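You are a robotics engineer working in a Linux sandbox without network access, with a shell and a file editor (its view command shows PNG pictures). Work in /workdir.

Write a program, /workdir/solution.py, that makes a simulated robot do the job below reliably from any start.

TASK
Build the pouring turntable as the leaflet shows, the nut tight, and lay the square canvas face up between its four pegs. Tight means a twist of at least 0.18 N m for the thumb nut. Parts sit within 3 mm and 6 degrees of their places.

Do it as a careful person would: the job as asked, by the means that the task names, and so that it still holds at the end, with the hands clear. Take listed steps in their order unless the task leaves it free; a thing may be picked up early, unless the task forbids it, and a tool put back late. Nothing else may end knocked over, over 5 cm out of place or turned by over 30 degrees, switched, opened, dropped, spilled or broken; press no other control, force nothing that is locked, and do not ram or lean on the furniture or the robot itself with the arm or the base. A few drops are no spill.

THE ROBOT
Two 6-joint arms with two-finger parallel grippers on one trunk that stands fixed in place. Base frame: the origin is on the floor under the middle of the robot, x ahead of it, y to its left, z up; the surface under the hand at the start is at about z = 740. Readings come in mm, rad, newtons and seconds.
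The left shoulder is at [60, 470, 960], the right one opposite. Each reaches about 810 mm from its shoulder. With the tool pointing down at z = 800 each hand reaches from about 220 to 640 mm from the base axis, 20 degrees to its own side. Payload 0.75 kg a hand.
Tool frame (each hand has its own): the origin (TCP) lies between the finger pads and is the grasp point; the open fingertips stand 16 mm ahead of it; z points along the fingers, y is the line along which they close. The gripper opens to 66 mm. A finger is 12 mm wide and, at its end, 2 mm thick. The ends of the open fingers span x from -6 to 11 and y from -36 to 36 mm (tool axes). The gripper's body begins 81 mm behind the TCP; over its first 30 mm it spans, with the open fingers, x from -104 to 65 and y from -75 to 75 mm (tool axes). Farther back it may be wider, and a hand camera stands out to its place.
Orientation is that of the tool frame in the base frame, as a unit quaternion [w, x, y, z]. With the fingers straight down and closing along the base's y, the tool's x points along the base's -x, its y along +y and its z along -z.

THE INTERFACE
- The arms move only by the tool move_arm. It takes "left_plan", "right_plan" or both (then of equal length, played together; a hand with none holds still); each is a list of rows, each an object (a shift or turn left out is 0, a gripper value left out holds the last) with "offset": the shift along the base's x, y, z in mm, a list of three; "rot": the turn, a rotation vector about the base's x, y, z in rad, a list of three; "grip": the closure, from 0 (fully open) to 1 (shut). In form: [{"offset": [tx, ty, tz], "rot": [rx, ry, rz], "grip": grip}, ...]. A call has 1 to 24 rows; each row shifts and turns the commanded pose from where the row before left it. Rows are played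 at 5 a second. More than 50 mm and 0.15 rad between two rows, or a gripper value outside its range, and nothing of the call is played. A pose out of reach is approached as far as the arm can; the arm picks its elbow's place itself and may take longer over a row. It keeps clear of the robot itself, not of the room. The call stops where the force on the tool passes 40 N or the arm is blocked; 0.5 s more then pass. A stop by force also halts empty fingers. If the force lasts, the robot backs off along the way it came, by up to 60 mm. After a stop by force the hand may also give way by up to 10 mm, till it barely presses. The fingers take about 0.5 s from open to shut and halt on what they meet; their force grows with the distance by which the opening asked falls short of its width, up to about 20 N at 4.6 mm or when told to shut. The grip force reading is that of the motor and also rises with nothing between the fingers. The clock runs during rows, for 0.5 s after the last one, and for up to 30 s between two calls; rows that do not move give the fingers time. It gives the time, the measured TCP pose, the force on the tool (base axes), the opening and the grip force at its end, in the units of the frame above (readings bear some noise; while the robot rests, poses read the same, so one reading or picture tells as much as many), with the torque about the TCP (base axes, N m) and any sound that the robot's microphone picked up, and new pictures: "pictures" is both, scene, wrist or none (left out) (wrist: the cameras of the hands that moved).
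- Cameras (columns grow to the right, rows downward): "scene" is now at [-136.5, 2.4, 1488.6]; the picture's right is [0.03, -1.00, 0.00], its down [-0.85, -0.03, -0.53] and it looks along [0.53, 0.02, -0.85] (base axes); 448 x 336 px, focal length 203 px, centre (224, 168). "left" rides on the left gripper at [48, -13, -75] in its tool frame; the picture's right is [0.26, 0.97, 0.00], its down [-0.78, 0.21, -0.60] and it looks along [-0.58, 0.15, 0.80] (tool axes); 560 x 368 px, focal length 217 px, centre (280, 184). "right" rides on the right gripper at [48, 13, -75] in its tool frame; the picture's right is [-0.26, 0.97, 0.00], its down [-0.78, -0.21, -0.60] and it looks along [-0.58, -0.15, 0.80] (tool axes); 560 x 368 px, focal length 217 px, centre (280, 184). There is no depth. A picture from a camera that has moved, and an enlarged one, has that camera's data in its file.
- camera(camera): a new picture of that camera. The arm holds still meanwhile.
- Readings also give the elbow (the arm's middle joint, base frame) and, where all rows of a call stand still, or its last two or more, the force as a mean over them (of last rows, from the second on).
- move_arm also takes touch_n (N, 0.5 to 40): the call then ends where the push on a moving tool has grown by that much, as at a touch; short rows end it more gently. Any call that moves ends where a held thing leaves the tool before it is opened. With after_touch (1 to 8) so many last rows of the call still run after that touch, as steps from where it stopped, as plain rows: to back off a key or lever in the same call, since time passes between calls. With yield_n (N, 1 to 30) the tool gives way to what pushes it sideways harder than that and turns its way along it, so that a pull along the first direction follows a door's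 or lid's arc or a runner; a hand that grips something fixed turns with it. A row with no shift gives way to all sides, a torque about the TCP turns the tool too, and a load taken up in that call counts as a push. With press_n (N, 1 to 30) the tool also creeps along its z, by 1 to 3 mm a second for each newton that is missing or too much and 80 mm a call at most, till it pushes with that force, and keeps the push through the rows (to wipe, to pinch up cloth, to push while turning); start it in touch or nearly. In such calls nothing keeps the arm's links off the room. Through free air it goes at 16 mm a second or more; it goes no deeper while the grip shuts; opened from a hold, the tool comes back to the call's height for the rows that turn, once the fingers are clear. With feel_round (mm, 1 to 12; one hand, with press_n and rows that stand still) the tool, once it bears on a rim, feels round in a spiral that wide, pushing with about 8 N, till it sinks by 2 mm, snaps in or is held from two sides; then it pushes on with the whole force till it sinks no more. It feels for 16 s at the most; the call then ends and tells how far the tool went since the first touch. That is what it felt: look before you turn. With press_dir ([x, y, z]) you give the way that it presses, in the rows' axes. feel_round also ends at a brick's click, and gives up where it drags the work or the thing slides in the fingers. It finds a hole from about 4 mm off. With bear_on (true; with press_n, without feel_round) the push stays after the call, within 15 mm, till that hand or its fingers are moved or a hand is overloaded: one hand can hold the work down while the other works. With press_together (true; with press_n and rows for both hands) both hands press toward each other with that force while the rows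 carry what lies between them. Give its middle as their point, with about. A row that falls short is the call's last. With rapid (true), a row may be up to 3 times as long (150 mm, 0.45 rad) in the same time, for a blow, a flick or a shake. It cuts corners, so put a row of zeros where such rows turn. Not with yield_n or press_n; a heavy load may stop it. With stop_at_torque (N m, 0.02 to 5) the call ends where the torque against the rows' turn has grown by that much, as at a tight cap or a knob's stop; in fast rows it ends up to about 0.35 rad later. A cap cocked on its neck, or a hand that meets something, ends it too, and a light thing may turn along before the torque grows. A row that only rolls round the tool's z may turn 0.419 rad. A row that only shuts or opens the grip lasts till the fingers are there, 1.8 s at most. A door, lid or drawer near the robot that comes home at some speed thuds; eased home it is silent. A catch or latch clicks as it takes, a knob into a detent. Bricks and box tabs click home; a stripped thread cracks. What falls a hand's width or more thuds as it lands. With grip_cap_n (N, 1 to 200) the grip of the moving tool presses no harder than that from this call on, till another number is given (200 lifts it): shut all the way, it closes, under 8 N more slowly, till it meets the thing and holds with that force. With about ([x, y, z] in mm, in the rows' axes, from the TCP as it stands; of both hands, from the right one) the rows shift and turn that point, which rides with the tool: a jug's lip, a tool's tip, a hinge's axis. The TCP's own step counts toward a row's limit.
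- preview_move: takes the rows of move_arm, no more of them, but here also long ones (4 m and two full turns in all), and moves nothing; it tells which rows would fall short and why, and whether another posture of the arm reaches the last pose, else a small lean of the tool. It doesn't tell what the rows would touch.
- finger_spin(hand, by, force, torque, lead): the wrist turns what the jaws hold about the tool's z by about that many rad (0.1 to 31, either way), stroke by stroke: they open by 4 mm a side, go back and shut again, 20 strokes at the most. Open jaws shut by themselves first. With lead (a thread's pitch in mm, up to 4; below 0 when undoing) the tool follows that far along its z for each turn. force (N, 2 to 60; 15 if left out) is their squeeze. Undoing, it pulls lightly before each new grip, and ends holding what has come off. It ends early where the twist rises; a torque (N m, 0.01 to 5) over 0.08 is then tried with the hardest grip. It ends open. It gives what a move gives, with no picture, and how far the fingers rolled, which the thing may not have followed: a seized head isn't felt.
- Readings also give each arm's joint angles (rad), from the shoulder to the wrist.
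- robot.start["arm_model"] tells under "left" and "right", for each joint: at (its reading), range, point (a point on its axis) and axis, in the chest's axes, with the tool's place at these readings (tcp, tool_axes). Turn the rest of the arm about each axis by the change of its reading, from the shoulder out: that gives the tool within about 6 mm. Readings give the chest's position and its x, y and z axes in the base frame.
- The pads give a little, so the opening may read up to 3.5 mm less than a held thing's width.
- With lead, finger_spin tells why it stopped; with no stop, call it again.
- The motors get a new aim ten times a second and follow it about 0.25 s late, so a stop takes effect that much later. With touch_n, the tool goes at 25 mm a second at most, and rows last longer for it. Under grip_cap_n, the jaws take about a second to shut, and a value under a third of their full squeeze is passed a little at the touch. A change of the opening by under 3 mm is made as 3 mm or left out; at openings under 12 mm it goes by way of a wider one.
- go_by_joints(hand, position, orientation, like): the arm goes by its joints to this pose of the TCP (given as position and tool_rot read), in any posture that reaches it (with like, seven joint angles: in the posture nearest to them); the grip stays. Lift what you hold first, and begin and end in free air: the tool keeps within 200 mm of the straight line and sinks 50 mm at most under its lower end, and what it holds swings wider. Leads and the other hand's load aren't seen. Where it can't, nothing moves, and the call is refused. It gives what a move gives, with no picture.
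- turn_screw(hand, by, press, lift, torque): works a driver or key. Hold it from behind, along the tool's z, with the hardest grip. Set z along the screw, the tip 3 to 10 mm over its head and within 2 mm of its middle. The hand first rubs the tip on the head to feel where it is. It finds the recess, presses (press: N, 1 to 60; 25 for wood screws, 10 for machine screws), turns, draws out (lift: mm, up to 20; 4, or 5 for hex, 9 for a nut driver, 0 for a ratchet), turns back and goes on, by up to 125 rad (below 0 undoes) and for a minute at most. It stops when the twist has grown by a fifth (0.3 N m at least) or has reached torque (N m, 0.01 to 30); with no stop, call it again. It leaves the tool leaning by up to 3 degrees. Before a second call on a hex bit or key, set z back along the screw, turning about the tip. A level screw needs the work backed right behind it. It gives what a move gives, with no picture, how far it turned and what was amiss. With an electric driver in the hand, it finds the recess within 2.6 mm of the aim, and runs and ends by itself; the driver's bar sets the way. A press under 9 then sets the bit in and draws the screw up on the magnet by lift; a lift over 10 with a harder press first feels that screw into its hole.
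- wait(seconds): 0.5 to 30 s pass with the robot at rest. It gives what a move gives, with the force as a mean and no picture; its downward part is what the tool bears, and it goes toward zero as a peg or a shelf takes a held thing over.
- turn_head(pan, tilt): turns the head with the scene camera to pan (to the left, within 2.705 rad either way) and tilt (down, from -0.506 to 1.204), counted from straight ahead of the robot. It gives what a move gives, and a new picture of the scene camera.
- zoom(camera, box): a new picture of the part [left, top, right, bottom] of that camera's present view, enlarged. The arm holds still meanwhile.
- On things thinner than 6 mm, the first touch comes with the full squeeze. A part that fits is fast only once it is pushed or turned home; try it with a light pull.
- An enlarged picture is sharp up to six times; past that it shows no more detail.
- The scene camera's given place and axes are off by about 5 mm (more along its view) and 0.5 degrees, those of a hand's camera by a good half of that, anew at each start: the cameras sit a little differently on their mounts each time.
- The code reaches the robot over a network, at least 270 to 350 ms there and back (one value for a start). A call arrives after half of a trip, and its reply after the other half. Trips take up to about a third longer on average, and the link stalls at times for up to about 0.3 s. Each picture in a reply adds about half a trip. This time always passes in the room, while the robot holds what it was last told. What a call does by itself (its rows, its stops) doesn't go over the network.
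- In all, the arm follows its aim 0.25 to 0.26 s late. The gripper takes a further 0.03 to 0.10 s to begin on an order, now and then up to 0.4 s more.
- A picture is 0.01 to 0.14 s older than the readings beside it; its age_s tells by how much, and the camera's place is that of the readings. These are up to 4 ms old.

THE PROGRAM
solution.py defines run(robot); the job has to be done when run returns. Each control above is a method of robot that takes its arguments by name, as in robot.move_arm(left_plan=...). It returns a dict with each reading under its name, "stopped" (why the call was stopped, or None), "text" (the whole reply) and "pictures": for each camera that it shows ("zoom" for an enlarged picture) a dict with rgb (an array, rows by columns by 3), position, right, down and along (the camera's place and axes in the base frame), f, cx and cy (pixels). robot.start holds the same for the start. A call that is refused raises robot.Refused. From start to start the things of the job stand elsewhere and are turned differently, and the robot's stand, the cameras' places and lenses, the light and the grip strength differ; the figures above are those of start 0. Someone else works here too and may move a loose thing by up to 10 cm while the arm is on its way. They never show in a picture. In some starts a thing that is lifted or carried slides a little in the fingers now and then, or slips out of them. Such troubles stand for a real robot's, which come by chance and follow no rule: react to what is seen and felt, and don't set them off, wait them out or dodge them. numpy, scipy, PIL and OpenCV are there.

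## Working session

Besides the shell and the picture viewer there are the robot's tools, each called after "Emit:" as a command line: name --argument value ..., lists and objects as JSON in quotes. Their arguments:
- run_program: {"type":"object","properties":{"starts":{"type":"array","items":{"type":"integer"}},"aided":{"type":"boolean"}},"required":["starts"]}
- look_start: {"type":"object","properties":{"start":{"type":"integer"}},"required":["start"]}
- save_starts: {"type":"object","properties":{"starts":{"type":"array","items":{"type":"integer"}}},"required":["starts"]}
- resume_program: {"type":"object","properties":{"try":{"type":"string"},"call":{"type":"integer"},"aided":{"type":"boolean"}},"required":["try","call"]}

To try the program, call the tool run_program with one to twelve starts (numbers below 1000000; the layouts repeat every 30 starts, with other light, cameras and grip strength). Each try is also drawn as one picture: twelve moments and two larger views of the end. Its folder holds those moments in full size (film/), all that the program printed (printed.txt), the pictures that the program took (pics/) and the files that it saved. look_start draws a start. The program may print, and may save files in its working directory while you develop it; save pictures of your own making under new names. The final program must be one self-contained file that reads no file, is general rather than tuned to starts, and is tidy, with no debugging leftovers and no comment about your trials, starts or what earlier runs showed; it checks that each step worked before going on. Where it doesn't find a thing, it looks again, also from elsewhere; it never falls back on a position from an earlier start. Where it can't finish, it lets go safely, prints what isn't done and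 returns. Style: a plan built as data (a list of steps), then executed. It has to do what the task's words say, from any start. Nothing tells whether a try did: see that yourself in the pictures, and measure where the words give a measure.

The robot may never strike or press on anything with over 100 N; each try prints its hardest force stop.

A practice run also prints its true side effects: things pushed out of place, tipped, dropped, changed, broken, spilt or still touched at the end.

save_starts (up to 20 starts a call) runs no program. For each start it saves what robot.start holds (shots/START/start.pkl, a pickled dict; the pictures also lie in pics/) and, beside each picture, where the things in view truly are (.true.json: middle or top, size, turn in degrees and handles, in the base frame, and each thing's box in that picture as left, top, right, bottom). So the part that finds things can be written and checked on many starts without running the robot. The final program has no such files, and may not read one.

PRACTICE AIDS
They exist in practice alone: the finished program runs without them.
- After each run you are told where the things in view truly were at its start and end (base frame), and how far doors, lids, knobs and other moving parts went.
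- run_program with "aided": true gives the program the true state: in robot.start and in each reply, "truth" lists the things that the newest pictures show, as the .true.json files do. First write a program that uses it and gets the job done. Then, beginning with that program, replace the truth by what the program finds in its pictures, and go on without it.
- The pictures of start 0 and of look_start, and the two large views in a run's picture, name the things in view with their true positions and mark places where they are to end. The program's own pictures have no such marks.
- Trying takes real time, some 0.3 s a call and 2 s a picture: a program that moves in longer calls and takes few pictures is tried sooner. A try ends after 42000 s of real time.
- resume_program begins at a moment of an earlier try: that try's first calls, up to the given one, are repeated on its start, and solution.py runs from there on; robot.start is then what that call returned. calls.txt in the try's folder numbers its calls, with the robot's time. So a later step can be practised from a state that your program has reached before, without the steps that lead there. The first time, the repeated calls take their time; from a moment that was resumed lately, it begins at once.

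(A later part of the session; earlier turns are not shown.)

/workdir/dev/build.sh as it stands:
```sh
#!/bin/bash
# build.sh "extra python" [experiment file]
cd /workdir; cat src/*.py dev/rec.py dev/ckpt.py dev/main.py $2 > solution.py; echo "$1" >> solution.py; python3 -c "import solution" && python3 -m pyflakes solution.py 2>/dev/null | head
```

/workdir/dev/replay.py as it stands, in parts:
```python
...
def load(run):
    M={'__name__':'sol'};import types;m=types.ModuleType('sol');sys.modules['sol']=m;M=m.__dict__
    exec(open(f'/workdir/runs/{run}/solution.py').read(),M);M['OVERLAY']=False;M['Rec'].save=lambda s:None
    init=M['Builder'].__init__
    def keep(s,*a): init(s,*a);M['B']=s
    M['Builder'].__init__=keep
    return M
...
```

```bash
cd /workdir && sed -n 1,330p src/85_skills.py
```

```text
# ---------------------------------------------------------------- working

NUT_TORQUE = 0.25                       # N m
STROKES, STROKE = 30, 2.75              # how many at the most; how far the wrist rolls to either side


class Builder:
    """The robot's skills at this bench."""

    def __init__(self, robot):
        self.robot, self.bench = robot, Bench(robot)
        self.world = self.bench.world
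        self.threaded = False       # whether the nut's thread has taken on the stud

    # ------------------------------------------------------------ checking

    def see(self, hand, *things, close_up=False, covered=()):
        """Looks at things, twice if need be, and fails if one is not where it should be.

        The hub and the foot, and any hidden part of the turntable, may fail so long as another part is made out.
        Those given as covered may fail if they are mostly hidden.
        """
        for holder in self.bench.hands:
            if holder.held in things:
                self.check_grip(holder)
                pads = inverse(holder.held.local) @ pose(t=PAD)
                self.world.loosen(holder.held, [0.3, 0, 0.3, 0.003, 0.01, 0.003], pads)
        things = covered + things
        wanted = list(dict.fromkeys(one for thing in things for one in (thing.root, thing)))
        views = []
        for zoomed in (close_up, not close_up):
            matches = self.bench.look(hand, *wanted, close_up=zoomed)
            views.append(self.bench.view)
            made_out = {thing.root for thing, match in matches.items() if match}
            excused = lambda thing: (matches[thing].seen < 0.4 and (thing in covered or thing.root in made_out)
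                                     or thing.name in ("hub", "foot") and thing.root in made_out)
            lost = [thing for thing in things if not (matches[thing] or excused(thing))]
            if not lost:
                return matches
        for thing in lost:
            if thing.parent is None or (thing.name in ("peg", "nut") and thing.root is not thing):
                self.bench.decoys.append((thing.name, thing.pose))
                rolled = thing.parent is None and self.bench.stop_rolling(hand, thing)
                self.bench.lose(thing)
                self.bench.discover([] if rolled else views, thing)
        raise Trouble(f"the {lost[0].name} is not where it should be")

    @staticmethod
    def grips(hand):
        return -5 < hand.arm.gap - GRIPS[hand.held.name].width < 2

    def check_grip(self, hand):
        if not self.grips(hand):
            raise Trouble(f"the {hand.held.name} is not in the fingers")

    def gauge(self, hand, thing, seat, yaws):
        """How high a thing stands in its seat, by a close look at it; None if it is not there."""
        keyed, middle = bool(thing.shape.period), shift(z=thing.shape.face[2] / 2)
        spread = [0.3, 0.3, 2, 0.02 + 0.05 * keyed, 0.02 + 0.03 * keyed, 0.05 * keyed]
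        guesses = [seat.place @ shift(z=z) @ turn_z(yaw) for z in np.arange(0, seat.depth + 2, 3) for yaw in yaws]
        doubt = [3, 3, 5, 0.03 + 0.05 * keyed, 0.03 + 0.03 * keyed, 0.1 * keyed]
        self.world.put(thing, seat.base, guesses[0], doubt, middle)
        try:
            self.see(hand, seat.base)
            self.bench.look(hand, thing, close_up=True)
        finally:
            self.bench.forget(thing)
        scores = []
        for guess in guesses:
            self.world.put(thing, seat.base, guess, spread, middle)
            match = self.world.fit(self.bench.view, thing, spread, commit=False)
            scores.append(match.score * bool(match))
        if max(scores) < 0.45:
            dlog('   gauge', thing.name, np.array(scores[:12]), 'NONE', tr(thing.name))
            self.bench.forget(thing)
            return None
        self.world.put(thing, seat.base, guesses[np.argmax(np.array(scores) > max(scores) - 0.025)], spread, middle)
        self.world.fit(self.bench.view, thing, spread)
        dlog('   gauge', thing.name, np.array(scores[:12]), seat.miss(thing), _err(thing))
        return seat.miss(thing)[2]

    def find_in_seat(self, name, seat):
        """After a mishap: how high a part that was lost, or was let go there, stands in its seat; else None."""
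        suspects = [thing for thing in self.bench.all(name) if not thing.known or apart(thing.pose, seat.pose) < 10]
        thing = max(suspects, key=lambda thing: thing.known, default=None)
        if thing is None or any(hand.held for hand in self.bench.hands):
            return None
        self.world.put(thing, seat.base, seat.place, np.zeros(6))
        try:
            hand = self.bench.watch([thing], 110 + thing.shape.radius, self.bench.hands)
        finally:
            self.bench.forget(thing)
        height = self.gauge(hand, thing, seat, np.arange(0, thing.shape.period, 0.1) if thing.shape.period else [0])
        if height is None:
            self.bench.discover([self.bench.view], thing)
            if thing.known and apart(thing.pose, seat.pose) < 3 and tilt(thing.pose) < 0.2:
                self.world.hand_over(thing, seat.base)
                return seat.miss(thing)[2]
        return height

    # ------------------------------------------------------------ taking and putting

    def approach(self, hand, thing, hold, gap, way=UP):
        """Brings the open hand down to a hold on a thing, by sight."""
        goal = lambda height: pose(t=height * way) @ thing.pose @ hold
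        self.bench.make_way(hand)
        self.bench.travel(hand, goal(40), gap)
        self.see(hand, thing)
        hand.hover(goal(32))
        hand.go(goal(11))
        hand.hover(goal(8))
        self.see(hand, covered=(thing,))
        self.bench.suspects.add(thing)
        *aside, sunk = hand.settle(goal(0))
        dlog('   left', np.r_[aside, sunk])
        if math.hypot(*aside) > 3 or sunk < -2.5:
            raise Trouble(f"the {hand.side} hand does not get to the {thing.name}")

    def slip_in(self, hand, thing, hold, gap):
        """Brings the open hand to a hold on a thing from the side, by sight."""
        goal = lambda distance: backed_off(thing.pose @ hold, distance)
        self.bench.travel(hand, shift(z=25) @ goal(55), gap)
        self.see(hand, thing)
        hand.go(goal(48))
        hand.hover(goal(42))
        self.see(hand, thing)
        self.bench.suspects.add(thing)
        hand.go(goal(4))
        hand.hover(goal(0))

    def seize(self, move):
        """Grips a thing from above."""
        hand, thing = move.hand, move.thing
        self.approach(hand, thing, move.hold, GRIPS[thing.name].opening, move.way)
        if thing.name == "washer" and not self.bench.is_on_rib(thing.pose):
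            hand.touch_down()
        off = apply(inverse(hand.tool.pose), apply(thing.pose @ move.hold, PAD)) - PAD
        self.grasp(move, shift(off[0], 0, off[2]), [0.8, 0.25, 0.6, 0.01, 0.03, 0.01])

    def pick(self, move):
        self.seize(move)
        move.hand.rise(35, move.way)
        self.check_grip(move.hand)

    def grasp(self, move, off, spread, askew=0):
        """Shuts the fingers on a thing; askew is how much wider than itself it may at first hold them."""
        hand, thing = move.hand, move.thing
        hand.set_gap(0)
        if not -5 < hand.arm.gap - GRIPS[thing.name].width < 2 + askew:
            hand.set_gap(max(hand.arm.gap + 10, GRIPS[thing.name].opening))
            raise Trouble(f"the {thing.name} is not between the fingers")
        hand.held, hand.hold = thing, move.hold
        self.world.put(thing, hand.tool, off @ inverse(move.hold), spread, move.hold @ pose(t=PAD))

    def aim(self, hand, seat):
        """Gives the tool's pose, as a function of the height at which the held thing is over its seat."""
        thing = hand.held
        cost, turn = plan_put(hand, thing, inverse(thing.local), seat, hand.arm.q)
        if math.isinf(cost):
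            raise Trouble(f"the {thing.name} cannot be put down as it is held")
        return lambda height: shift(z=height) @ seat.pose @ turn @ inverse(thing.local)

    def lower(self, hand, seat, glide):
        """Lowers the held thing into its seat step by step; False if it meets something on the way.

        glide is the upward force that the arm's friction shows on a free way down.
        """
        offset = lambda: seat.pose[:3, 3] - hand.held.pose[:3, 3]
        heights = [-offset()[2]]
        dlog('   lower', round(glide))
        while heights[-1] > seat.drop + 0.6:
            inside = heights[-1] < seat.depth - 4
            hand.trim(offset() * (0.3 if inside else 0.8), min(heights[-1] - seat.drop + 0.5, 5 if inside else 2.5))
            heights.append(-offset()[2])
            LOG[-1] += f' | {heights[-1]:.1f} e{np.linalg.norm(offset()[:2]):.1f} F{hand.arm.force[2]:.0f}'
            stuck = lambda steps, progress: len(heights) > steps and heights[-1 - steps] - heights[-1] < progress
            if hand.arm.force[2] > glide + (2 if stuck(1, 0.3) else 4.5) or stuck(5, 2):
                return heights[-1] < seat.home
        return True

    def insert(self, hand, seat, tries=4):
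        """Carries the held thing to its seat and lowers it in."""
        thing, goal = hand.held, self.aim(hand, seat)
        both = [thing] if seat.base is None else [seat.base, thing]
        self.bench.make_way(hand)
        self.bench.travel(hand, goal(seat.depth + 30))
        for again in range(tries):
            if again:
                hand.rise(seat.depth + 30 - seat.miss(thing)[2])
            self.see(hand, *both, close_up=True)
            if np.linalg.norm(step_between(hand.tool.pose, goal(0))[3:]) > 0.2:     # it sits askew in the fingers
                dlog('   askew', step_between(hand.tool.pose, goal(0)))
                goal = self.aim(hand, seat)
                self.bench.travel(hand, goal(seat.depth + 30))
                self.see(hand, *both, close_up=True)
            hand.go(goal(seat.depth + 12))
            glide = max(hand.arm.force[2], 1.0)
            hand.hover(goal(seat.depth + 10))
            self.see(hand, *both, close_up=True)
            hand.settle(goal(seat.depth + 3), 0.6)
            went_in = self.lower(hand, seat, glide)
            if not went_in and seat.base is not None:
                hand.feel_in()
                dlog('   felt', seat.miss(thing))
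                went_in = self.lower(hand, seat, glide)
            self.bench.let_spin(0.02)
            if went_in and seat.push:
                went_in = self.has_entered(hand, seat)
                if went_in and self.push_home(hand, seat, goal(0), seat.push) < 3.5:
                    return
            if went_in:
                self.see(hand, *both)
                *aside, height = seat.miss(thing)
                dlog('   miss', seat.miss(thing))
                caught = height < seat.depth - 1 or seat.base is None
                if height < seat.home + 0.5 and math.hypot(*aside) < (3 if caught else 1.3):
                    return
        raise Trouble(f"the {thing.name} does not go into its place")

    def has_entered(self, hand, seat):
        """Whether the held peg has begun to go in, rather than tipped the turntable by standing on the rim."""
        self.world.loosen(self.bench["hub"], [0, 0, 0.5, 0.04, 0.04, 0])
        try:
            self.see(hand, seat.base, hand.held)
            dlog('   entered', seat.miss(hand.held), 'tilt %.2f rotor %.3f' % (tilt(inverse(seat.pose) @ hand.held.pose), tilt(seat.pose)))
            return seat.miss(hand.held)[2] < seat.depth - 2.5 and tilt(inverse(seat.pose) @ hand.held.pose) < 0.2
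        finally:
            self.bench.level_turntable()

    def push_home(self, hand, seat, goal, force):
        """Pushes a part into a tight seat, following the seat as it gives; gives how far it stays out."""
        given = seat.pose @ seat.give
        short = hand.push(given @ inverse(seat.pose) @ goal, -force * given[:3, 2])
        self.bench.level_turntable()
        return short

    def seat_in(self, thing, seat):
        """Takes a thing to be right in its seat, turned as it is."""
        keyed = bool(thing.shape.period)
        turn = turn_z(keyed * heading(inverse(seat.pose) @ thing.pose))
        if seat.base is None:
            self.world.put(thing, None, shift(*seat.miss(thing)[:2] @ seat.place[:2, :2].T) @ seat.place @ turn,
                           [3, 3, 0.3, 0.003, 0.003, 0.03 * keyed])
        else:
            self.world.put(thing, seat.base, seat.place @ turn, [0.2, 0.2, 2, 0.004, 0.004, 0.02 * keyed])

    def let_go(self, hand, seat):
        thing = hand.held
        hand.arm.relax()
        hand.set_gap(GRIPS[thing.name].opening)
        hand.held = None
        self.seat_in(thing, seat)

    def is_down(self, hand, thing, seat):
        """Whether a part lies right down in its seat."""
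        height = self.gauge(hand, thing, seat, [heading(inverse(seat.pose) @ thing.pose) * bool(thing.shape.period)])
        if height is not None and height < 2:
            self.world.pin(thing, 2, seat.place[2, 3], 0.15)
            return True
        return False

    def put(self, hand, seat):
        """Puts the held thing into its seat, and checks from above that it lies there."""
        thing = hand.held
        self.insert(hand, seat)
        self.let_go(hand, seat)
        hand.rise(seat.depth + 25)
        if seat.base is None:
            self.see(hand, thing)
        elif not self.is_down(hand, thing, seat):
            height = self.find_in_seat(thing.name, seat)
            if height is None:
                raise Trouble(f"the {thing.name} did not stay in its place")
            if height > 2:
                self.press_down(self.bench.occupant(thing.name, seat), seat)

    def press_down(self, thing, seat):
        """Pushes down a part that hangs in its seat, with a fingertip on either side of its middle."""
        dlog('press down')
        self.seat_in(thing, seat)
        room, gap, over = Room(self.world), 16, shift(z=seat.depth + 4)
        hold = tool_pose((0, 0, thing.shape.face[2] + 4))
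        _, turn, hand = min((easiest(hand, room, hand.cloud(gap), seat.pose @ over, ALL_ROUND, hold) + (hand,)
                             for hand in self.bench.hands), key=lambda plan: plan[0])
        self.approach(hand, seat.base, seat.place @ over @ turn @ hold, gap)
        if seat.push:
            self.push_home(hand, seat, seat.pose @ turn @ hold, 1.3 * seat.push)
        else:
            hand.feel_in()
            self.bench.let_spin(0.05)
        hand.rise(seat.depth + 25)
        hand.set_gap(40)
        if not self.is_down(hand, thing, seat):
            raise Trouble(f"the {thing.name} is not right down")

    def take(self, name, seat, leans=LEANS):
        """Gets a thing of this name into a hand so that it can go into its seat; gives that hand."""
        hand = next((hand for hand in self.bench.hands if hand.held), None) or self.take_up(name, seat, leans)
        if hand.held.name != name:
            raise Trouble(f"the {hand.side} hand still holds the {hand.held.name}")
        return self.pass_over(hand, seat, leans) if lean_of(hand.hold) > 1 else hand

    def take_up(self, name, seat, leans):
        """Lifts the loose thing of this name that is easiest to bring to the seat; gives the hand."""
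        examined, limit = [], BARELY
        for _ in range(6):
            loose = [thing for thing in self.bench.all(name) if thing.known and thing.parent is None]
            if not loose:
                raise Trouble(f"no {name} is to be found")
            loose = list(filter(self.bench.is_on_turntable, loose)) or loose
            moves = [plan_move(self.bench, thing, thing.pose, seat, leans, limit=limit) for thing in loose]
            move = min(filter(None, moves), key=lambda move: move.cost + 3 * tilt(move.thing.pose), default=None)
            thing = move.thing if move else loose[0]
            may_be_tipped = name in TOPPLERS and not self.bench.in_block(thing) or self.bench.doubted.get(thing)
            if (may_be_tipped or not move and name in SMALL_PARTS) and thing not in examined:
                examined.append(thing)
                self.bench.examine(thing)
                continue
            if not move and tilt(thing.pose) > 0.4:
                move = plan_righting(self.bench, thing, seat, leans)
            if move:
                dlog('move', name, move.hand.side, round(move.cost, 2), 'lean', round(lean_of(move.hold), 2))
                self.pick(move)
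                return move.hand
            if limit > BARELY:
                break
            if not (self.drag_out(thing, seat) or self.relay(thing, seat, leans)):
                limit = 3 * BARELY
        raise Trouble(f"the {name} cannot be brought to its place")
```

```bash
cd /workdir && sed -n 331,620p src/85_skills.py; cat dev/main.py dev/ckpt.py | head -120
```

```text
    def pass_over(self, giver, seat, leans):
        """Holds a tipped part upright for the other hand, which takes it from above; gives that hand."""
        thing, taker = giver.held, self.bench.other(giver)
        _, meeting = plan_meeting(self.bench, giver, thing, giver.hold, seat, leans)
        if meeting is None:
            raise Trouble(f"the {thing.name} cannot be passed to the other hand")
        self.see(giver, thing)
        self.bench.make_way(giver)
        self.bench.travel(giver, meeting @ inverse(thing.local))
        giver.hover(meeting @ inverse(thing.local))
        giver.gripper.makes_way = False
        move = plan_move(self.bench, thing, thing.pose, seat, leans, turns_beside(thing, giver.hold), 2 * BARELY)
        if move is None:
            raise Trouble(f"the {thing.name} cannot be taken over")
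        dlog('pass', meeting[:3, 3], giver.arm.q, round(move.cost, 2))
        self.seize(move)
        giver.held = None
        giver.arm.relax()
        giver.set_gap(GRIPS[thing.name].opening)
        giver.go(giver.tool.pose @ shift(z=-45))
        giver.gripper.makes_way = True
        self.bench.park(giver)
        self.check_grip(taker)
        return taker

    def drag_out(self, arm, seat):
        """Draws a cross arm that has no room for a grip round it to a better place, if it can."""
        drag = arm.shape.period and plan_drag(self.bench, arm, seat)
        if not drag:
            return False
        hand, hold, way = drag
        dlog('drag', hand.side, way)
        self.approach(hand, arm, shift(z=3) @ hold, 0)
        start = hand.tool.pose
        hand.nudge((0, 0, -4))
        hand.go(pose(t=way) @ hand.tool.pose, speed=5, **LIGHT_PRESS)
        hand.arm.relax()
        arm.local = pose(t=(hand.tool.pose[:3, 3] - start[:3, 3]) * (1, 1, 0)) @ arm.local
        self.world.loosen(arm, [4, 4, 0, 0, 0, 0.15])
        hand.rise(45)
        self.see(hand, arm)
        return True

    def relay(self, thing, seat, leans):
        """Sets a thing down where it can be gripped anew for its seat, if it can."""
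        for stop in free_seats(self.bench, thing, seat.pose)[:40:2]:
            move = plan_move(self.bench, thing, stop.pose, seat, leans) and plan_move(self.bench, thing, thing.pose, stop)
            if move:
                dlog('relay', move.hand.side, stop.pose[:2, 3])
                self.pick(move)
                self.put(move.hand, stop)
                return True
        return False

    # ------------------------------------------------------------ the steps' skills

    def find_parts(self):
        self.bench.survey()
        if not self.bench["foot"].known:
            raise Trouble("no foot is to be found")

    def mount(self, name, seat):
        height = self.find_in_seat(name, seat)
        thing = self.bench.occupant(name, seat)
        if height is None:
            self.put(self.take(name, seat), seat)
        elif height > 2 and thing.shape.period:
            self.world.hand_over(thing, None)
            self.put(self.take(name, seat), seat)
        elif height > 2:
            self.press_down(thing, seat)

    def slide_foot(self):
        """Slides the foot by its hub to where both hands can work on it."""
        foot, hub = self.bench["foot"], self.bench["hub"]
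        for _ in range(3):
            shove = plan_shove(self.bench)
            if shove is None:
                return
            hand, hold, way = shove
            dlog('shove', hand.side, way)
            self.approach(hand, hub, hold, GRIPS["hub"].opening)
            start = hand.tool.pose
            try:
                hand.set_gap(0)
                hand.haul(pose(t=way) @ start)
            finally:
                hand.arm.relax()
                hand.set_gap(hand.OPEN)
                foot.local = pose(t=(hand.tool.pose[:3, 3] - start[:3, 3]) * (1, 1, 0)) @ foot.local
                self.world.loosen(foot, [4, 4, 0, 0, 0, 0])
            hand.rise(45)
            self.see(hand, foot, hub)

    def set_on_stud(self, name, seat):
        """Sets the nut on the tip of the stud. If it slides down instead of resting on the thread, it is turned over."""
        nut, start = self.bench[name], seat.place @ shift(z=seat.depth - 1)
        height = self.find_in_seat(name, seat)
        for _ in range(3):
            if height is not None and (self.threaded or height > 3.3):
                self.threaded = True
                return
            if height is not None:
                flipped = nut.pose @ shift(z=nut.shape.height) @ turn_y(math.pi)
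                self.world.put(nut, None, flipped, [2, 2, 1, 0.01, 0.01, 0])
            self.threaded = False
            hand = self.take(name, seat, UPRIGHT)
            self.insert(hand, Seat(seat.base, start, depth=3, home=2.8, drop=-1), tries=1)
            self.let_go(hand, Seat(seat.base, start))
            hand.rise(35)
            height = self.gauge(hand, nut, seat, [0])
            if height is None:
                raise Trouble("the nut does not stay on the stud")
        raise Trouble("the nut's thread does not take")

    def tighten(self, name, seat):
        """Screws the nut tight with one hand, while the other keeps the turntable still."""
        nut = self.bench[name]
        move, (arm, hold) = plan_tightening(self.bench)
        hand, helper = move.hand, self.bench.other(move.hand)
        dlog('tighten', hand.side, round(move.cost, 2))
        self.approach(helper, arm, hold, BRACE_GAP)
        helper.set_gap(GRIPS[arm.name].width + 8)
        helper.gripper.makes_way = False
        self.approach(hand, nut, move.hold, GRIPS[name].opening)
        twist = self.spin_tight(hand, nut, seat)
        hand.rise(35)
        if not self.is_down(hand, nut, seat):
            raise Trouble("the nut is not right down")
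        print(f"The nut is tight at {twist:.2f} N m.")
        helper.gripper.makes_way = True
        helper.arm.relax()
        helper.set_gap(BRACE_GAP)
        self.bench.park(hand)
        helper.rise(40)
        self.bench.level_turntable()
        arms = [self.bench[name] for name in ARMS]
        self.see(self.bench.watch(arms, 220, [helper]), *arms)
        self.bench.park(helper)

    def spin_tight(self, hand, nut, seat):
        """Turns the nut stroke by stroke till it takes the full twist; gives that twist."""
        (_, hold), = holds(nut, UPRIGHT)
        frictions = []
        for _ in range(STROKES):
            if seat.miss(hand.tool)[2] < 21:
                hand.rise(6)
            hand.roll(-STROKE)
            frictions.append(abs(hand.arm.twist))
            self.see(hand, nut, close_up=True)
            dlog('   nut', seat.miss(nut), tr('nut', 'hub', 'blue arm'), 'tool', seat.miss(hand.tool), 'friction %.2f' % frictions[-1])
            goal = pose(t=nut.pose[:3, 3]) @ turn_z(heading(hand.tool.pose @ inverse(hold))) @ hold
            hand.hover(shift(z=np.clip(hand.tool.pose[2, 3] - goal[2, 3], 1, 10)) @ goal, 2)
            hand.settle(goal, 0.6)
            height = seat.miss(nut)[2]
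            twist = self.stroke(hand, height > 3, min(np.median(frictions), 0.2))
            hand.arm.relax()
            hand.set_gap(GRIPS["nut"].opening + 4)
            self.world.put(nut, seat.base, seat.place @ shift(z=max(0, height - 0.4)), [0.2, 0.2, 1, 0.005, 0.005, 0])
            self.bench.let_spin(0.05)
            if twist >= NUT_TORQUE:
                return twist
        raise Trouble("the nut does not get tight")

    @staticmethod
    def stroke(hand, runs_free, friction):
        """Grips the nut and turns it till the wrist is at its end or the nut is tight.

        A nut that runs free is turned in one go and kept down on its thread, else part by part.
        Gives the lesser of the last two twists that the wrist bore beyond its own friction.
        """
        hand.set_gap(0)
        twists, part, options = [0, 0], *((2 * STROKE, LIGHT_PRESS) if runs_free else (0.42, {}))
        dlog('   stroke', hand.arm.gap, 'tool', hand.tool.pose[:3, 3])
        while hand.arm.gap > GRIPS["nut"].width - 5:
            if hand.arm.q[5] > STROKE - 0.1 or min(twists[-2:]) >= NUT_TORQUE:
                return min(twists[-2:])
            if hand.roll(min(STROKE, hand.arm.q[5] + (0.14 if twists[-1] > 0.6 * NUT_TORQUE else part)), **options):
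                break
            twists.append(hand.arm.twist - friction)
            LOG[-1] += f' | {twists[-1]:.2f} g{hand.arm.gap} z{hand.tool.pose[2,3]:.1f}'
        raise Trouble("the nut is not between the fingers")

    def take_canvas(self, seat):
        """Slips a hand over the canvas's edge and lifts it, with the other hand ready to watch its seat."""
        canvas = self.bench["canvas"]
        move, start = plan_canvas_move(self.bench, seat)
        hand = move.hand
        dlog('canvas', hand.side, round(move.cost, 2), start[:3, 3], start[:3, 2])
        self.slip_in(hand, canvas, start, hand.OPEN)
        level = shift(z=CANVAS_LIFT) @ canvas.pose @ move.hold
        self.bench.canvas_way = level, canvas.pose @ start
        self.grasp(move, np.eye(4), [3, 0.5, 4, 0.04, 0.06, 0.04], askew=15)
        hand.go(level, speed=6)
        self.check_grip(hand)
        return hand

    def lay_canvas(self, name, seat):
        """Lowers the canvas between the pegs, as seen by both hands' cameras, and draws the hand out from under it."""
        canvas, pegs = self.bench[name], self.bench.all("peg")
        height = self.find_in_seat(name, seat)
        if height is not None and height < 2 and seat.twist(canvas) < 0.07:
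            return
        if height is not None:
            self.world.hand_over(canvas, None)
        if not canvas.known:
            raise Trouble("no canvas is to be found")
        hand = next((hand for hand in self.bench.hands if hand.held), None) or plan_canvas_move(self.bench, seat)[0].hand
        watcher = self.bench.watch(pegs, 250, [self.bench.other(hand)])
        watcher.gripper.makes_way = False
        self.see(watcher, seat.base, *pegs, close_up=True)
        if not hand.held:
            hand = self.take_canvas(seat)
        goal = self.aim(hand, seat)
        self.bench.travel(hand, goal(seat.depth + 25))
        for height in (seat.depth + 20, seat.depth + 6, seat.depth + 4, 8, 2):
            self.see(watcher, canvas, close_up=True, covered=(seat.base,))
            self.see(hand, canvas, covered=(seat.base,))
            dlog('   canvas', seat.miss(canvas), round(tilt(canvas.pose), 3), round(seat.twist(canvas), 3), hand.arm.force, tr('canvas'))
            hand.hover(goal(height), 1.5)
        hand.nudge((0, 0, -3))
        self.see(watcher, canvas, close_up=True, covered=(seat.base,))
        dlog('   canvas', seat.miss(canvas), round(tilt(canvas.pose), 3), round(seat.twist(canvas), 3), hand.arm.force, tr('canvas'))
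        self.let_go(hand, seat)
        self.world.loosen(canvas, [1, 1, 0, 0.01, 0.01, 0.02])
        hand.go(backed_off(hand.tool.pose, 50))
        self.bench.park(hand)
        if not self.is_down(watcher, canvas, seat) or seat.twist(canvas) > 0.07:
            raise Trouble("the canvas is not right down")
        dlog('   canvas', seat.miss(canvas), round(tilt(canvas.pose), 3), round(seat.twist(canvas), 3), tr('canvas'))
        watcher.gripper.makes_way = True
        self.bench.park(watcher)

    # ------------------------------------------------------------ after a mishap

    def set_down(self, hand):
        """Puts the part that a hand holds on the bare table, by touch."""
        thing = hand.held
        self.world.put(thing, hand.tool, inverse(hand.hold), np.zeros(6))
        stops = free_seats(self.bench, thing, hand.tool.pose)
        if lean_of(hand.hold) > 1:
            rest = tool_pose((0, 0, thing.shape.radius)) @ thing.local
            stops = [Seat(None, stop.place @ rest, turns=[pose()]) for stop in stops]
        stop = next((stop for stop in stops if plan_put(hand, thing, inverse(thing.local), stop)[0] < BARELY), None)
        if stop is None:
            raise Trouble(f"there is no place to put the {thing.name} down")
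        goal = self.aim(hand, stop)
        self.bench.travel(hand, goal(70))
        hand.go(goal(20 + 0.3 * thing.shape.radius))
        self.lower(hand, stop, max(hand.arm.force[2], 1.0))
        self.let_go(hand, stop)
        hand.withdraw()
        self.bench.lose(thing)

    def put_canvas_back(self, hand):
        """Takes the canvas back by the way it came."""
        level, start = self.bench.canvas_way
        self.bench.travel(hand, level)
        hand.go(start, speed=6)
        hand.arm.relax()
        hand.set_gap(hand.OPEN)
        self.bench.lose(hand.held)
        hand.held = None
        hand.go(backed_off(start, 55))

    def is_caught(self, thing):
        """Whether this is the nut on its stud or a peg in its hole, so that lifting it might lift the turntable."""
        x, y, z = apply(inverse(self.bench["hub"].pose), thing.pose[:3, 3])
        return (thing.name == "nut" and math.hypot(x, y) < 4 and z < SHAPES["hub"].height + 3.5
                or thing.name == "peg" and abs(math.hypot(x, y) - HOLE_REACH) < 7 and 15 < z < 36)

    def clear_hands(self, keep=""):
        """Takes both hands out of the work. They put down what they hold, unless it is the part to keep."""
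        for hand in self.bench.hands:
            hand.mishaps.append(hand.tool.pose)
            hand.arm.relax()
            if hand.held and (hand.arm.gap < 3 or self.is_caught(hand.held)):
                self.bench.lose(hand.held)
                hand.held = None
            if not hand.held and hand.squeezing and hand.arm.gap >= 3:
                hand.set_gap(hand.arm.gap + 15)
            hand.withdraw()
            hand.gripper.makes_way = True
        self.bench.level_turntable()
        for hand in self.bench.hands:
            if hand.held and not (hand.held.name == keep and self.grips(hand)):
                self.bench.make_way(hand)
                (self.put_canvas_back if hand.held.name == "canvas" else self.set_down)(hand)
        for hand in self.bench.hands:
            self.bench.park(hand)
_run=run
RESUME=None;EXPERIMENT=None;UPTO=99
def run(robot):
    import traceback,glob
    global CALL0
    robot=Rec(robot);t0=_time.process_time()
    try:
        first=0
        if RESUME:
            file,=glob.glob('/workdir/runs/%s/state_%d_%s.pkl'%(RESUME+('*',))[:3]);first=int(file[:-4].split('_')[-1]);CALL0=RESUME[1]
            loaded=ckpt_load(robot,file);Builder.__init__=lambda s,r:s.__dict__.update(loaded.__dict__)
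        PLAN[:]=PLAN[first:UPTO]
        EXPERIMENT(Builder(robot)) if EXPERIMENT else _run(robot)
    except Exception as e:
        dlog(traceback.format_exc());print('CRASH',repr(e))
    finally: print('cpu %.0f'%(_time.process_time()-t0));robot.save()

# ---- checkpoints
def _ckpt_classes(): return {v:k for k,v in globals().items() if isinstance(v,type) and v.__module__==Builder.__module__}
def ckpt_save(builder,file):
    classes=_ckpt_classes();shapes={id(v):k for k,v in SHAPES.items()}
    class P(_pickle.Pickler):
        def persistent_id(s,o):
            if o is builder.robot: return ('robot','')
            if isinstance(o,type) and o in classes: return ('cls',classes[o])
            if id(o) in shapes: return ('shape',shapes[id(o)])
            if isinstance(o,np.ndarray) and o.size>300000: return ('none','')
            if isinstance(o,View) and o is getattr(builder.bench,'view',None): return ('none','')
    with open(file,'wb') as f: P(f).dump(builder)
def ckpt_load(robot,file):
    class U(_pickle.Unpickler):
        def persistent_load(s,p): return {'robot':lambda:robot,'cls':lambda:globals()[p[1]],'shape':lambda:SHAPES[p[1]],'none':lambda:None}[p[0]]()
    with open(file,'rb') as f: return U(f).load()
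CKPT_DIR='.';CALL0=0
_carry_out=Step.carry_out
def carry_out(self,builder):
    ckpt_save(builder,f'{CKPT_DIR}/state_{CALL0+len(REC.log)-1}_{PLAN0.index(self)}.pkl');_carry_out(self,builder)
PLAN0=[type('I',(),{'s':s,'__eq__':lambda a,b:a.s is b})() for s in PLAN]
Step.carry_out=carry_out
_ckpt_load=ckpt_load
def ckpt_load(robot,file):
    B=_ckpt_load(robot,file);b=B.bench
    for k,v in dict(front=215,suspects=b.__dict__.get('handled') or set(t for t in b.stock if t.name in DOUBT),canvas_way=None,leads=[],decoys=[],doubted={t:True for t in b.stock if t.name in DOUBT}).items(): b.__dict__.setdefault(k,v)
    for h in b.hands: h.__dict__.setdefault('mishaps',[])
    return B
DOUBT=()
```

```bash
cd /workdir && dev/build.sh "" && cat dev/rec.py | head -60 && cat dev/lg.sh
```

```text
# ---- development recorder
import pickle as _pickle, time as _time
np.set_printoptions(linewidth=200,suppress=True,precision=2)
LOG=[]
def dlog(*a): LOG.append(' '.join(str(x) for x in a))
NAMES={'spindle foot':'foot','square blank canvas':'canvas','blue cross arm':'blue arm','pink cross arm':'pink arm','peg block':'peg block','washer board':'washer board','turntable hub':'hub','thrust bearing':'bearing','canvas peg':'peg','steel washer':'washer','thumb nut':'nut','canvas stand block':'stand'}
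class Rec:
    def __init__(s,robot):
        s._r=robot; s.start=robot.start; s.Refused=robot.Refused; s.log=[('start',{},robot.start)]; s.truth=[]; s.pics=0
        global REC; REC=s
    def __getattr__(s,name):
        def f(**kw):
            r=getattr(s._r,name)(**kw)
            if r.get('pictures'): s.truth=r.get('truth') or []; s.pics+=1
            s.log.append((name,kw,{k:(v if k!='pictures' else {c:{a:b for a,b in p.items() if a!='rgb'} for c,p in v.items()}) for k,v in r.items()}))
            if r.get('stopped'): dlog(f'#{len(s.log)-1} STOPPED',r['stopped'])
            return r
        return f
    def save(s):
        _pickle.dump(s.log,open('log.pkl','wb'));open('log.txt','w').write('\n'.join(LOG)+'\n')
def _err(th):
    tr=REC.truth
    if isinstance(tr,dict): tr=tr.get('things',[])
    c=apply(th.pose,[0,0,th.shape.height/2])
    d=[c-np.array(t['centre']) for t in tr if NAMES.get(t['name'])==th.name]
    if not d: return ''
    return '(%.1f,%.1f,%.1f)'%tuple(min(d,key=np.linalg.norm))
_study=Bench.study
def study(self,view,wanted=()):
    m=_study(self,view,wanted)
    dlog(f'#{len(REC.log)-1} pic{REC.pics} {view.camera.name}:',', '.join(f"{'*' if t in wanted else ''}{t.name}{'' if x else '!'} {x.score:.2f}/{x.surprise:.1f}{_err(t) if t in wanted or t.name=='foot' else ''}" for t,x in m.items() if t in wanted or (x.seen and (not x or x.surprise>3 or t.name=='foot'))))
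    if OVERLAY: overlay(self.world,view,f'ov{REC.pics:03d}.jpg')
    return m
Bench.study=study
_discover=Bench.discover
def discover(self,views,thing):
    _discover(self,views,thing)
    dlog('  discover',thing.name,thing.pose[:3,3].round() if thing.known else None,_err(thing) if thing.known else '')
Bench.discover=discover
OVERLAY=True
def overlay(w,view,file):
    im=view.rgb.astype(np.uint8).copy()
    for t in w.things:
        if not t.known or not t.shape.edges: continue
        P,T,seen=w.outline(view,t)
        if len(P)<2: continue
        u,n,_,_=w.linearise(view,inverse(view.camera.pose)@t.pose,P,T);d,ww=view.nearest_edges(u,n,1.2)
        for a,b in zip(u,ww): cv2.circle(im,(int(round(a[0])),int(round(a[1]))),0,(0,255,0) if b>.25 else (255,0,0),-1)
    cv2.imwrite(file,im[...,::-1],[cv2.IMWRITE_JPEG_QUALITY,95,cv2.IMWRITE_JPEG_SAMPLING_FACTOR,cv2.IMWRITE_JPEG_SAMPLING_FACTOR_444])
def tr(*names):
    t=REC.truth
    if isinstance(t,dict): t=t.get('things',[])
    return ' '.join(f"{NAMES.get(x['name'])}:{[round(c) for c in x['centre']]} y{x['yaw']:.0f} t{x.get('tilt',0)}" for x in t if NAMES.get(x['name']) in names)
HYPO=[]
_discover2=Bench.discover
def discover2(self,views,thing):
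    HYPO.clear();_discover2(self,views,thing)
    if thing.shape.rests:
        groups={}
#!/bin/bash
# lg.sh run [from-pattern] [width]
sed -n "/${2:-== put the thrust}/,\$p" /workdir/runs/$1/log.txt | grep -v "^  File\|^     *[~^]\|^    [a-zA-Z]\|Traceback" | sed 's/stopped in row //; s/; the commanded pose is now the measured one//; s/, or is held from two sides//' | cut -c1-${3:-230}
```

Emit:
run_program --starts '[20,23,21,24]' --aided true

```text
start 20: the program ran to its end; ended at 1044 s after 651 calls; force stops 0; side effects: none; picture: runs/067_start20/film.png
truly, at the start (base frame, mm): spindle foot middle [426.0, 43.0, 771.0], turned 96.0 degrees; thrust bearing middle [316.0, 211.0, 745.0], turned -129.0 degrees; turntable hub middle [577.0, 56.0, 765.0], turned -91.0 degrees; blue cross arm middle [477.0, -347.0, 747.0], turned -175.0 degrees; pink cross arm middle [323.0, -181.0, 747.0], turned -97.0 degrees; canvas peg middle [407.0, -80.0, 763.0], turned -87.0 degrees; canvas peg middle [411.0, -135.0, 763.0], turned -87.0 degrees; canvas peg middle [414.0, -190.0, 763.0], turned -87.0 degrees; canvas peg middle [417.0, -245.0, 763.0], turned -87.0 degrees; square blank canvas middle [508.0, 270.0, 788.0], turned -117.0 degrees; thumb nut middle [560.0, -191.0, 751.0], turned 17.0 degrees; peg block middle [412.0, -162.0, 748.0], turned -87.0 degrees; washer board middle [586.0, -158.0, 748.0], turned -76.0 degrees
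truly, at the end (base frame, mm): spindle foot middle [290.0, 26.0, 771.0], turned 93.0 degrees; thrust bearing middle [289.0, 26.0, 775.0], turned -15.0 degrees; turntable hub middle [290.0, 26.0, 806.0], turned 85.0 degrees; blue cross arm middle [289.0, 26.0, 816.0], turned -150.0 degrees; pink cross arm middle [290.0, 27.0, 816.0], turned 120.0 degrees; steel washer middle [290.0, 26.0, 824.0], turned -97.0 degrees; canvas peg middle [360.0, 67.0, 830.0], turned -130.0 degrees; canvas peg middle [249.0, 97.0, 830.0], turned -103.0 degrees; canvas peg middle [331.0, -44.0, 830.0], turned 2.0 degrees; canvas peg middle [219.0, -15.0, 830.0], turned -73.0 degrees; square blank canvas middle [288.0, 27.0, 844.0], turned -151.0 degrees; thumb nut middle [290.0, 26.0, 830.0], turned -171.0 degrees; canvas stand block middle [508.0, 270.0, 760.0], turned -117.0 degrees; peg block middle [409.0, -166.0, 748.0], turned -87.0 degrees
The nut is tight at 0.29 N m.
The turntable is built and the canvas lies on it.
cpu 75

start 23: the program ran to its end; ended at 1121 s after 692 calls; force stops 0; side effects: none; picture: runs/067_start23/film.png
truly, at the start (base frame, mm): spindle foot middle [452.0, 27.0, 771.0], turned -171.0 degrees; turntable hub middle [591.0, 167.0, 765.0], turned -40.0 degrees; blue cross arm middle [371.0, -200.0, 747.0], turned -90.0 degrees; pink cross arm middle [294.0, -154.0, 747.0], turned -95.0 degrees; steel washer middle [589.0, -166.0, 757.0], turned -102.0 degrees; canvas peg middle [433.0, -127.0, 763.0], turned -87.0 degrees; canvas peg middle [436.0, -182.0, 763.0], turned -87.0 degrees; canvas peg middle [439.0, -237.0, 763.0], turned -87.0 degrees; canvas peg middle [473.0, -380.0, 759.0], turned -57.0 degrees;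 square blank canvas middle [445.0, 304.0, 788.0], turned -88.0 degrees; thumb nut middle [560.0, -210.0, 753.0], turned -42.0 degrees; peg block middle [438.0, -209.0, 748.0], turned -87.0 degrees; canvas stand block middle [445.0, 304.0, 760.0], turned -88.0 degrees; washer board middle [583.0, -195.0, 748.0], turned -102.0 degrees; leaflet middle [767.0, 104.0, 873.0], turned -86.0 degrees
truly, at the end (base frame, mm): spindle foot middle [295.0, 41.0, 771.0], turned -175.0 degrees; thrust bearing middle [295.0, 41.0, 775.0], turned -110.0 degrees; turntable hub middle [295.0, 41.0, 806.0], turned 92.0 degrees; blue cross arm middle [296.0, 41.0, 816.0], turned 17.0 degrees; pink cross arm middle [296.0, 41.0, 816.0], turned 107.0 degrees; canvas peg middle [272.0, 119.0, 830.0], turned -10.0 degrees; canvas peg middle [218.0, 17.0, 830.0], turned -40.0 degrees; canvas peg middle [320.0, -37.0, 830.0], turned -53.0 degrees; canvas peg middle [374.0, 66.0, 830.0], turned -69.0 degrees; square blank canvas middle [296.0, 42.0, 844.0], turned -163.0 degrees; canvas stand block middle [445.0, 304.0, 760.0], turned -88.0 degrees; peg block middle [433.0, -212.0, 748.0], turned -86.0 degrees; washer board middle [581.0, -191.0, 748.0], turned -102.0 degrees
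The nut is tight at 0.30 N m.
The turntable is built and the canvas lies on it.
cpu 84

start 21: the program ran to its end; ended at 1117 s after 696 calls; force stops 0; side effects: none; picture: runs/067_start21/film.png
truly, at the start (base frame, mm): spindle foot middle [524.0, 15.0, 771.0], turned 161.0 degrees; thrust bearing middle [340.0, 268.0, 745.0], turned 180.0 degrees; turntable hub middle [322.0, 142.0, 765.0], turned 73.0 degrees; blue cross arm middle [399.0, -148.0, 747.0], turned 92.0 degrees; pink cross arm middle [332.0, -302.0, 747.0], turned -91.0 degrees; steel washer middle [569.0, -165.0, 757.0], turned -73.0 degrees; canvas peg middle [459.0, -137.0, 763.0], turned -89.0 degrees; canvas peg middle [461.0, -192.0, 763.0], turned -89.0 degrees; canvas peg middle [462.0, -247.0, 763.0], turned -89.0 degrees; canvas peg middle [390.0, -336.0, 759.0], turned -73.0 degrees; square blank canvas middle [555.0, 254.0, 788.0], turned -101.0 degrees; thumb nut middle [594.0, -214.0, 753.0], turned -148.0 degrees; peg block middle [461.0, -219.0, 748.0], turned -89.0 degrees; canvas stand block middle [555.0, 254.0, 760.0], turned -101.0 degrees; washer board middle [578.0, -194.0, 748.0], turned -73.0 degrees
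truly, at the end (base frame, mm): spindle foot middle [308.0, 36.0, 771.0], turned 160.0 degrees; thrust bearing middle [308.0, 37.0, 775.0], turned -15.0 degrees; turntable hub middle [309.0, 36.0, 806.0], turned -83.0 degrees; blue cross arm middle [308.0, 37.0, 816.0], turned 26.0 degrees; pink cross arm middle [308.0, 37.0, 816.0], turned 115.0 degrees; steel washer middle [308.0, 36.0, 824.0], turned -28.0 degrees; canvas peg middle [381.0, 73.0, 830.0], turned -15.0 degrees; canvas peg middle [274.0, 110.0, 830.0], turned 7.0 degrees; canvas peg middle [343.0, -37.0, 830.0], turned -2.0 degrees; canvas peg middle [235.0, 0.0, 830.0], turned -31.0 degrees; square blank canvas middle [308.0, 37.0, 844.0], turned -154.0 degrees; thumb nut middle [309.0, 36.0, 830.0], turned 155.0 degrees; peg block middle [460.0, -222.0, 748.0], turned -88.0 degrees; canvas stand block middle [555.0, 254.0, 760.0], turned -101.0 degrees; washer board middle [571.0, -192.0, 748.0], turned -73.0 degrees
Trying to put the blue arm on the stud: the right hand was stopped: stopped in row 5 (right hand): the held thing left the tool; the commanded pose is now the measured one.
The nut is tight at 0.30 N m.
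The turntable is built and the canvas lies on it.
cpu 98

start 24: the program ran to its end; ended at 1104 s after 698 calls; force stops 0; side effects: none; picture: runs/067_start24/film.png
truly, at the start (base frame, mm): spindle foot middle [451.0, 28.0, 771.0], turned 83.0 degrees; thrust bearing middle [503.0, 203.0, 745.0], turned -45.0 degrees; turntable hub middle [403.0, 162.0, 765.0], turned -61.0 degrees; blue cross arm middle [388.0, -266.0, 747.0], turned 95.0 degrees; pink cross arm middle [308.0, -211.0, 747.0], turned -87.0 degrees; canvas peg middle [456.0, -130.0, 763.0], turned -90.0 degrees; canvas peg middle [457.0, -185.0, 763.0], turned -90.0 degrees; canvas peg middle [457.0, -240.0, 763.0], turned -90.0 degrees; canvas peg middle [457.0, -295.0, 763.0], turned -90.0 degrees; square blank canvas middle [483.0, 330.0, 788.0], turned -98.0 degrees; thumb nut middle [569.0, -149.0, 753.0], turned -78.0 degrees; peg block middle [457.0, -212.0, 748.0], turned -90.0 degrees; washer board middle [564.0, -125.0, 748.0], turned -78.0 degrees; canvas stand block middle [483.0, 330.0, 760.0], turned -98.0 degrees
truly, at the end (base frame, mm): spindle foot middle [356.0, 4.0, 771.0], turned 85.0 degrees; thrust bearing middle [356.0, 4.0, 775.0], turned -166.0 degrees; turntable hub middle [356.0, 4.0, 806.0], turned -99.0 degrees; blue cross arm middle [356.0, 4.0, 816.0], turned -160.0 degrees; pink cross arm middle [356.0, 4.0, 816.0], turned 110.0 degrees; steel washer middle [356.0, 4.0, 824.0], turned -88.0 degrees; canvas peg middle [432.0, 32.0, 830.0], turned -144.0 degrees; canvas peg middle [384.0, -73.0, 830.0], turned -9.0 degrees; canvas peg middle [279.0, -24.0, 830.0], turned -99.0 degrees; canvas peg middle [328.0, 81.0, 830.0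], turned -116.0 degrees; square blank canvas middle [356.0, 5.0, 844.0], turned -160.0 degrees; canvas stand block middle [485.0, 328.0, 760.0], turned -97.0 degrees; peg block middle [456.0, -214.0, 748.0], turned -89.0 degrees
Trying to set the thumb nut on the stud: no nut is to be found.
The nut is tight at 0.47 N m.
The turntable is built and the canvas lies on it.
cpu 83
```

```bash
cd /workdir; for s in 20 23 21 24; do echo == $s; grep -n "front\|shove\|TROUBLE\|askew\|turntable \|drag\|relay" runs/067_start$s/log.txt | cut -c1-160 | head -20; done
```

```text
== 20
35:  front 234
75:shove left [-124.87  -11.28    0.  ]
== 23
34:  front 226
81:shove left [-158.48   13.87    0.  ]
== 21
35:  front 210
72:shove right [-213.01   59.2     0.  ]
81:shove left [-21.16 -41.94   0.  ]
94:!! TROUBLE the right hand was stopped: stopped in row 5 (right hand): the held thing left the tool; the commanded pose is now the measured one
101:  front 210
== 24
35:  front 240
75:shove left [-98.17 -28.3    0.  ]
125:!! TROUBLE no nut is to be found
132:  front 240
137:relay right [ 285. -150.]
```

View /workdir/runs/067_start20/film.png

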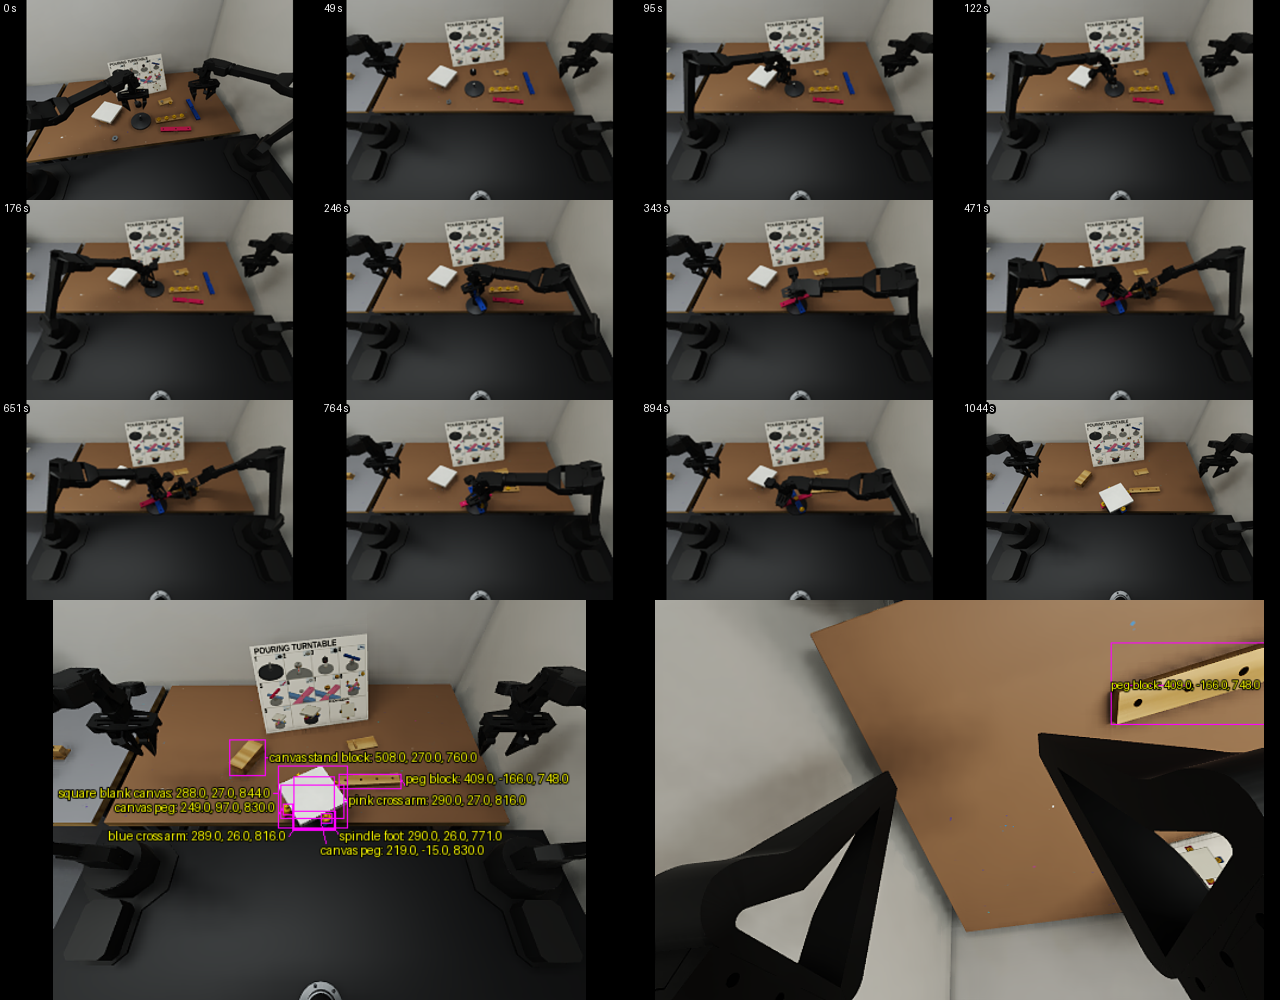

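```bash
cd /workdir && ls runs/067_start20/pics | head -12; sed -n 1,8p runs/067_start20/calls.txt | cut -c1-150; sed -n 72,84p runs/067_start20/log.txt | cut -c1-200
```

```text
000_left.json
000_left.png
000_right.json
000_right.png
000_scene.json
000_scene.png
004_scene.json
004_scene.png
005_zoom.json
005_zoom.png
006_zoom.json
006_zoom.png
1 4.1 s move_arm
2 6.8 s move_arm
3 8.3 s turn_head
4 8.8 s zoom
5 9.3 s zoom
6 9.9 s zoom
7 30.1 s move_arm
8 30.4 s camera
#96 pic26 left: foot 0.71/1.3(0.9,-1.7,0.4), *hub 0.58/0.9(0.6,-1.9,0.2)
   gauge hub [0.59 0.58 0.58 0.34 0.   0.   0.   0.  ] [-0.16  0.18 -0.7 ] (0.6,-1.8,0.2)
== slide the foot within reach of both hands 
shove left [-124.87  -11.28    0.  ]
#98 pic27 left: *foot 0.75/0.3(1.0,-1.8,0.4), *hub 0.60/1.0(0.8,-1.8,0.7)
#102 pic28 left: *foot 0.77/0.6(1.0,-1.7,0.4), *hub 0.60/0.6(0.8,-1.7,0.7)
   left [0.49 0.44 2.62]
   haul [-35.14 -14.61  -0.  ] [17.2 -7.2 -3.6]
   haul [-25.32 -11.15  -0.  ] [18.  -5.3 -3. ]
   haul [-13.9   -5.49  -0.  ] [17.  -3.9 -1.4]
   haul [-13.61  -5.49  -0.  ] [15.4  3.3  0.2]
#121 pic29 left: *foot 0.63/1.9(0.5,-1.0,0.4), *hub 0.55/1.5(0.4,-1.0,0.7)
== put the blue arm on the stud blue arm
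```

```bash
cd /workdir && cat > /tmp/edge.py <<'E'
import json,sys,numpy as np,cv2
out=[]
for s,front in ((20,234),(23,226),(21,210),(24,240)):
    f=f'runs/067_start{s}/pics/006_zoom'
    j=json.load(open(f+'.json'));im=cv2.imread(f+'.png')
    R=np.array([j['right'],j['down'],j['along']]);p=np.array(j['position'])
    im=cv2.resize(im,None,fx=2,fy=2,interpolation=cv2.INTER_CUBIC)
    for x,c in ((front,(0,255,0)),(front+10,(255,255,0)),(front+20,(0,255,255))):
        for y in range(-200,201,40):
            a=R@(np.array([x,y,740])-p);u=(a[:2]/a[2]*j['f']+(j['cx'],j['cy']))*2
            cv2.circle(im,tuple(int(round(v)) for v in u),1,c,-1)
    out.append(im[-260:])
cv2.imwrite('/tmp/edge.png',np.vstack(out))
print(out[0].shape)
E
python3 /tmp/edge.py
```

```text
(260, 896, 3)
```

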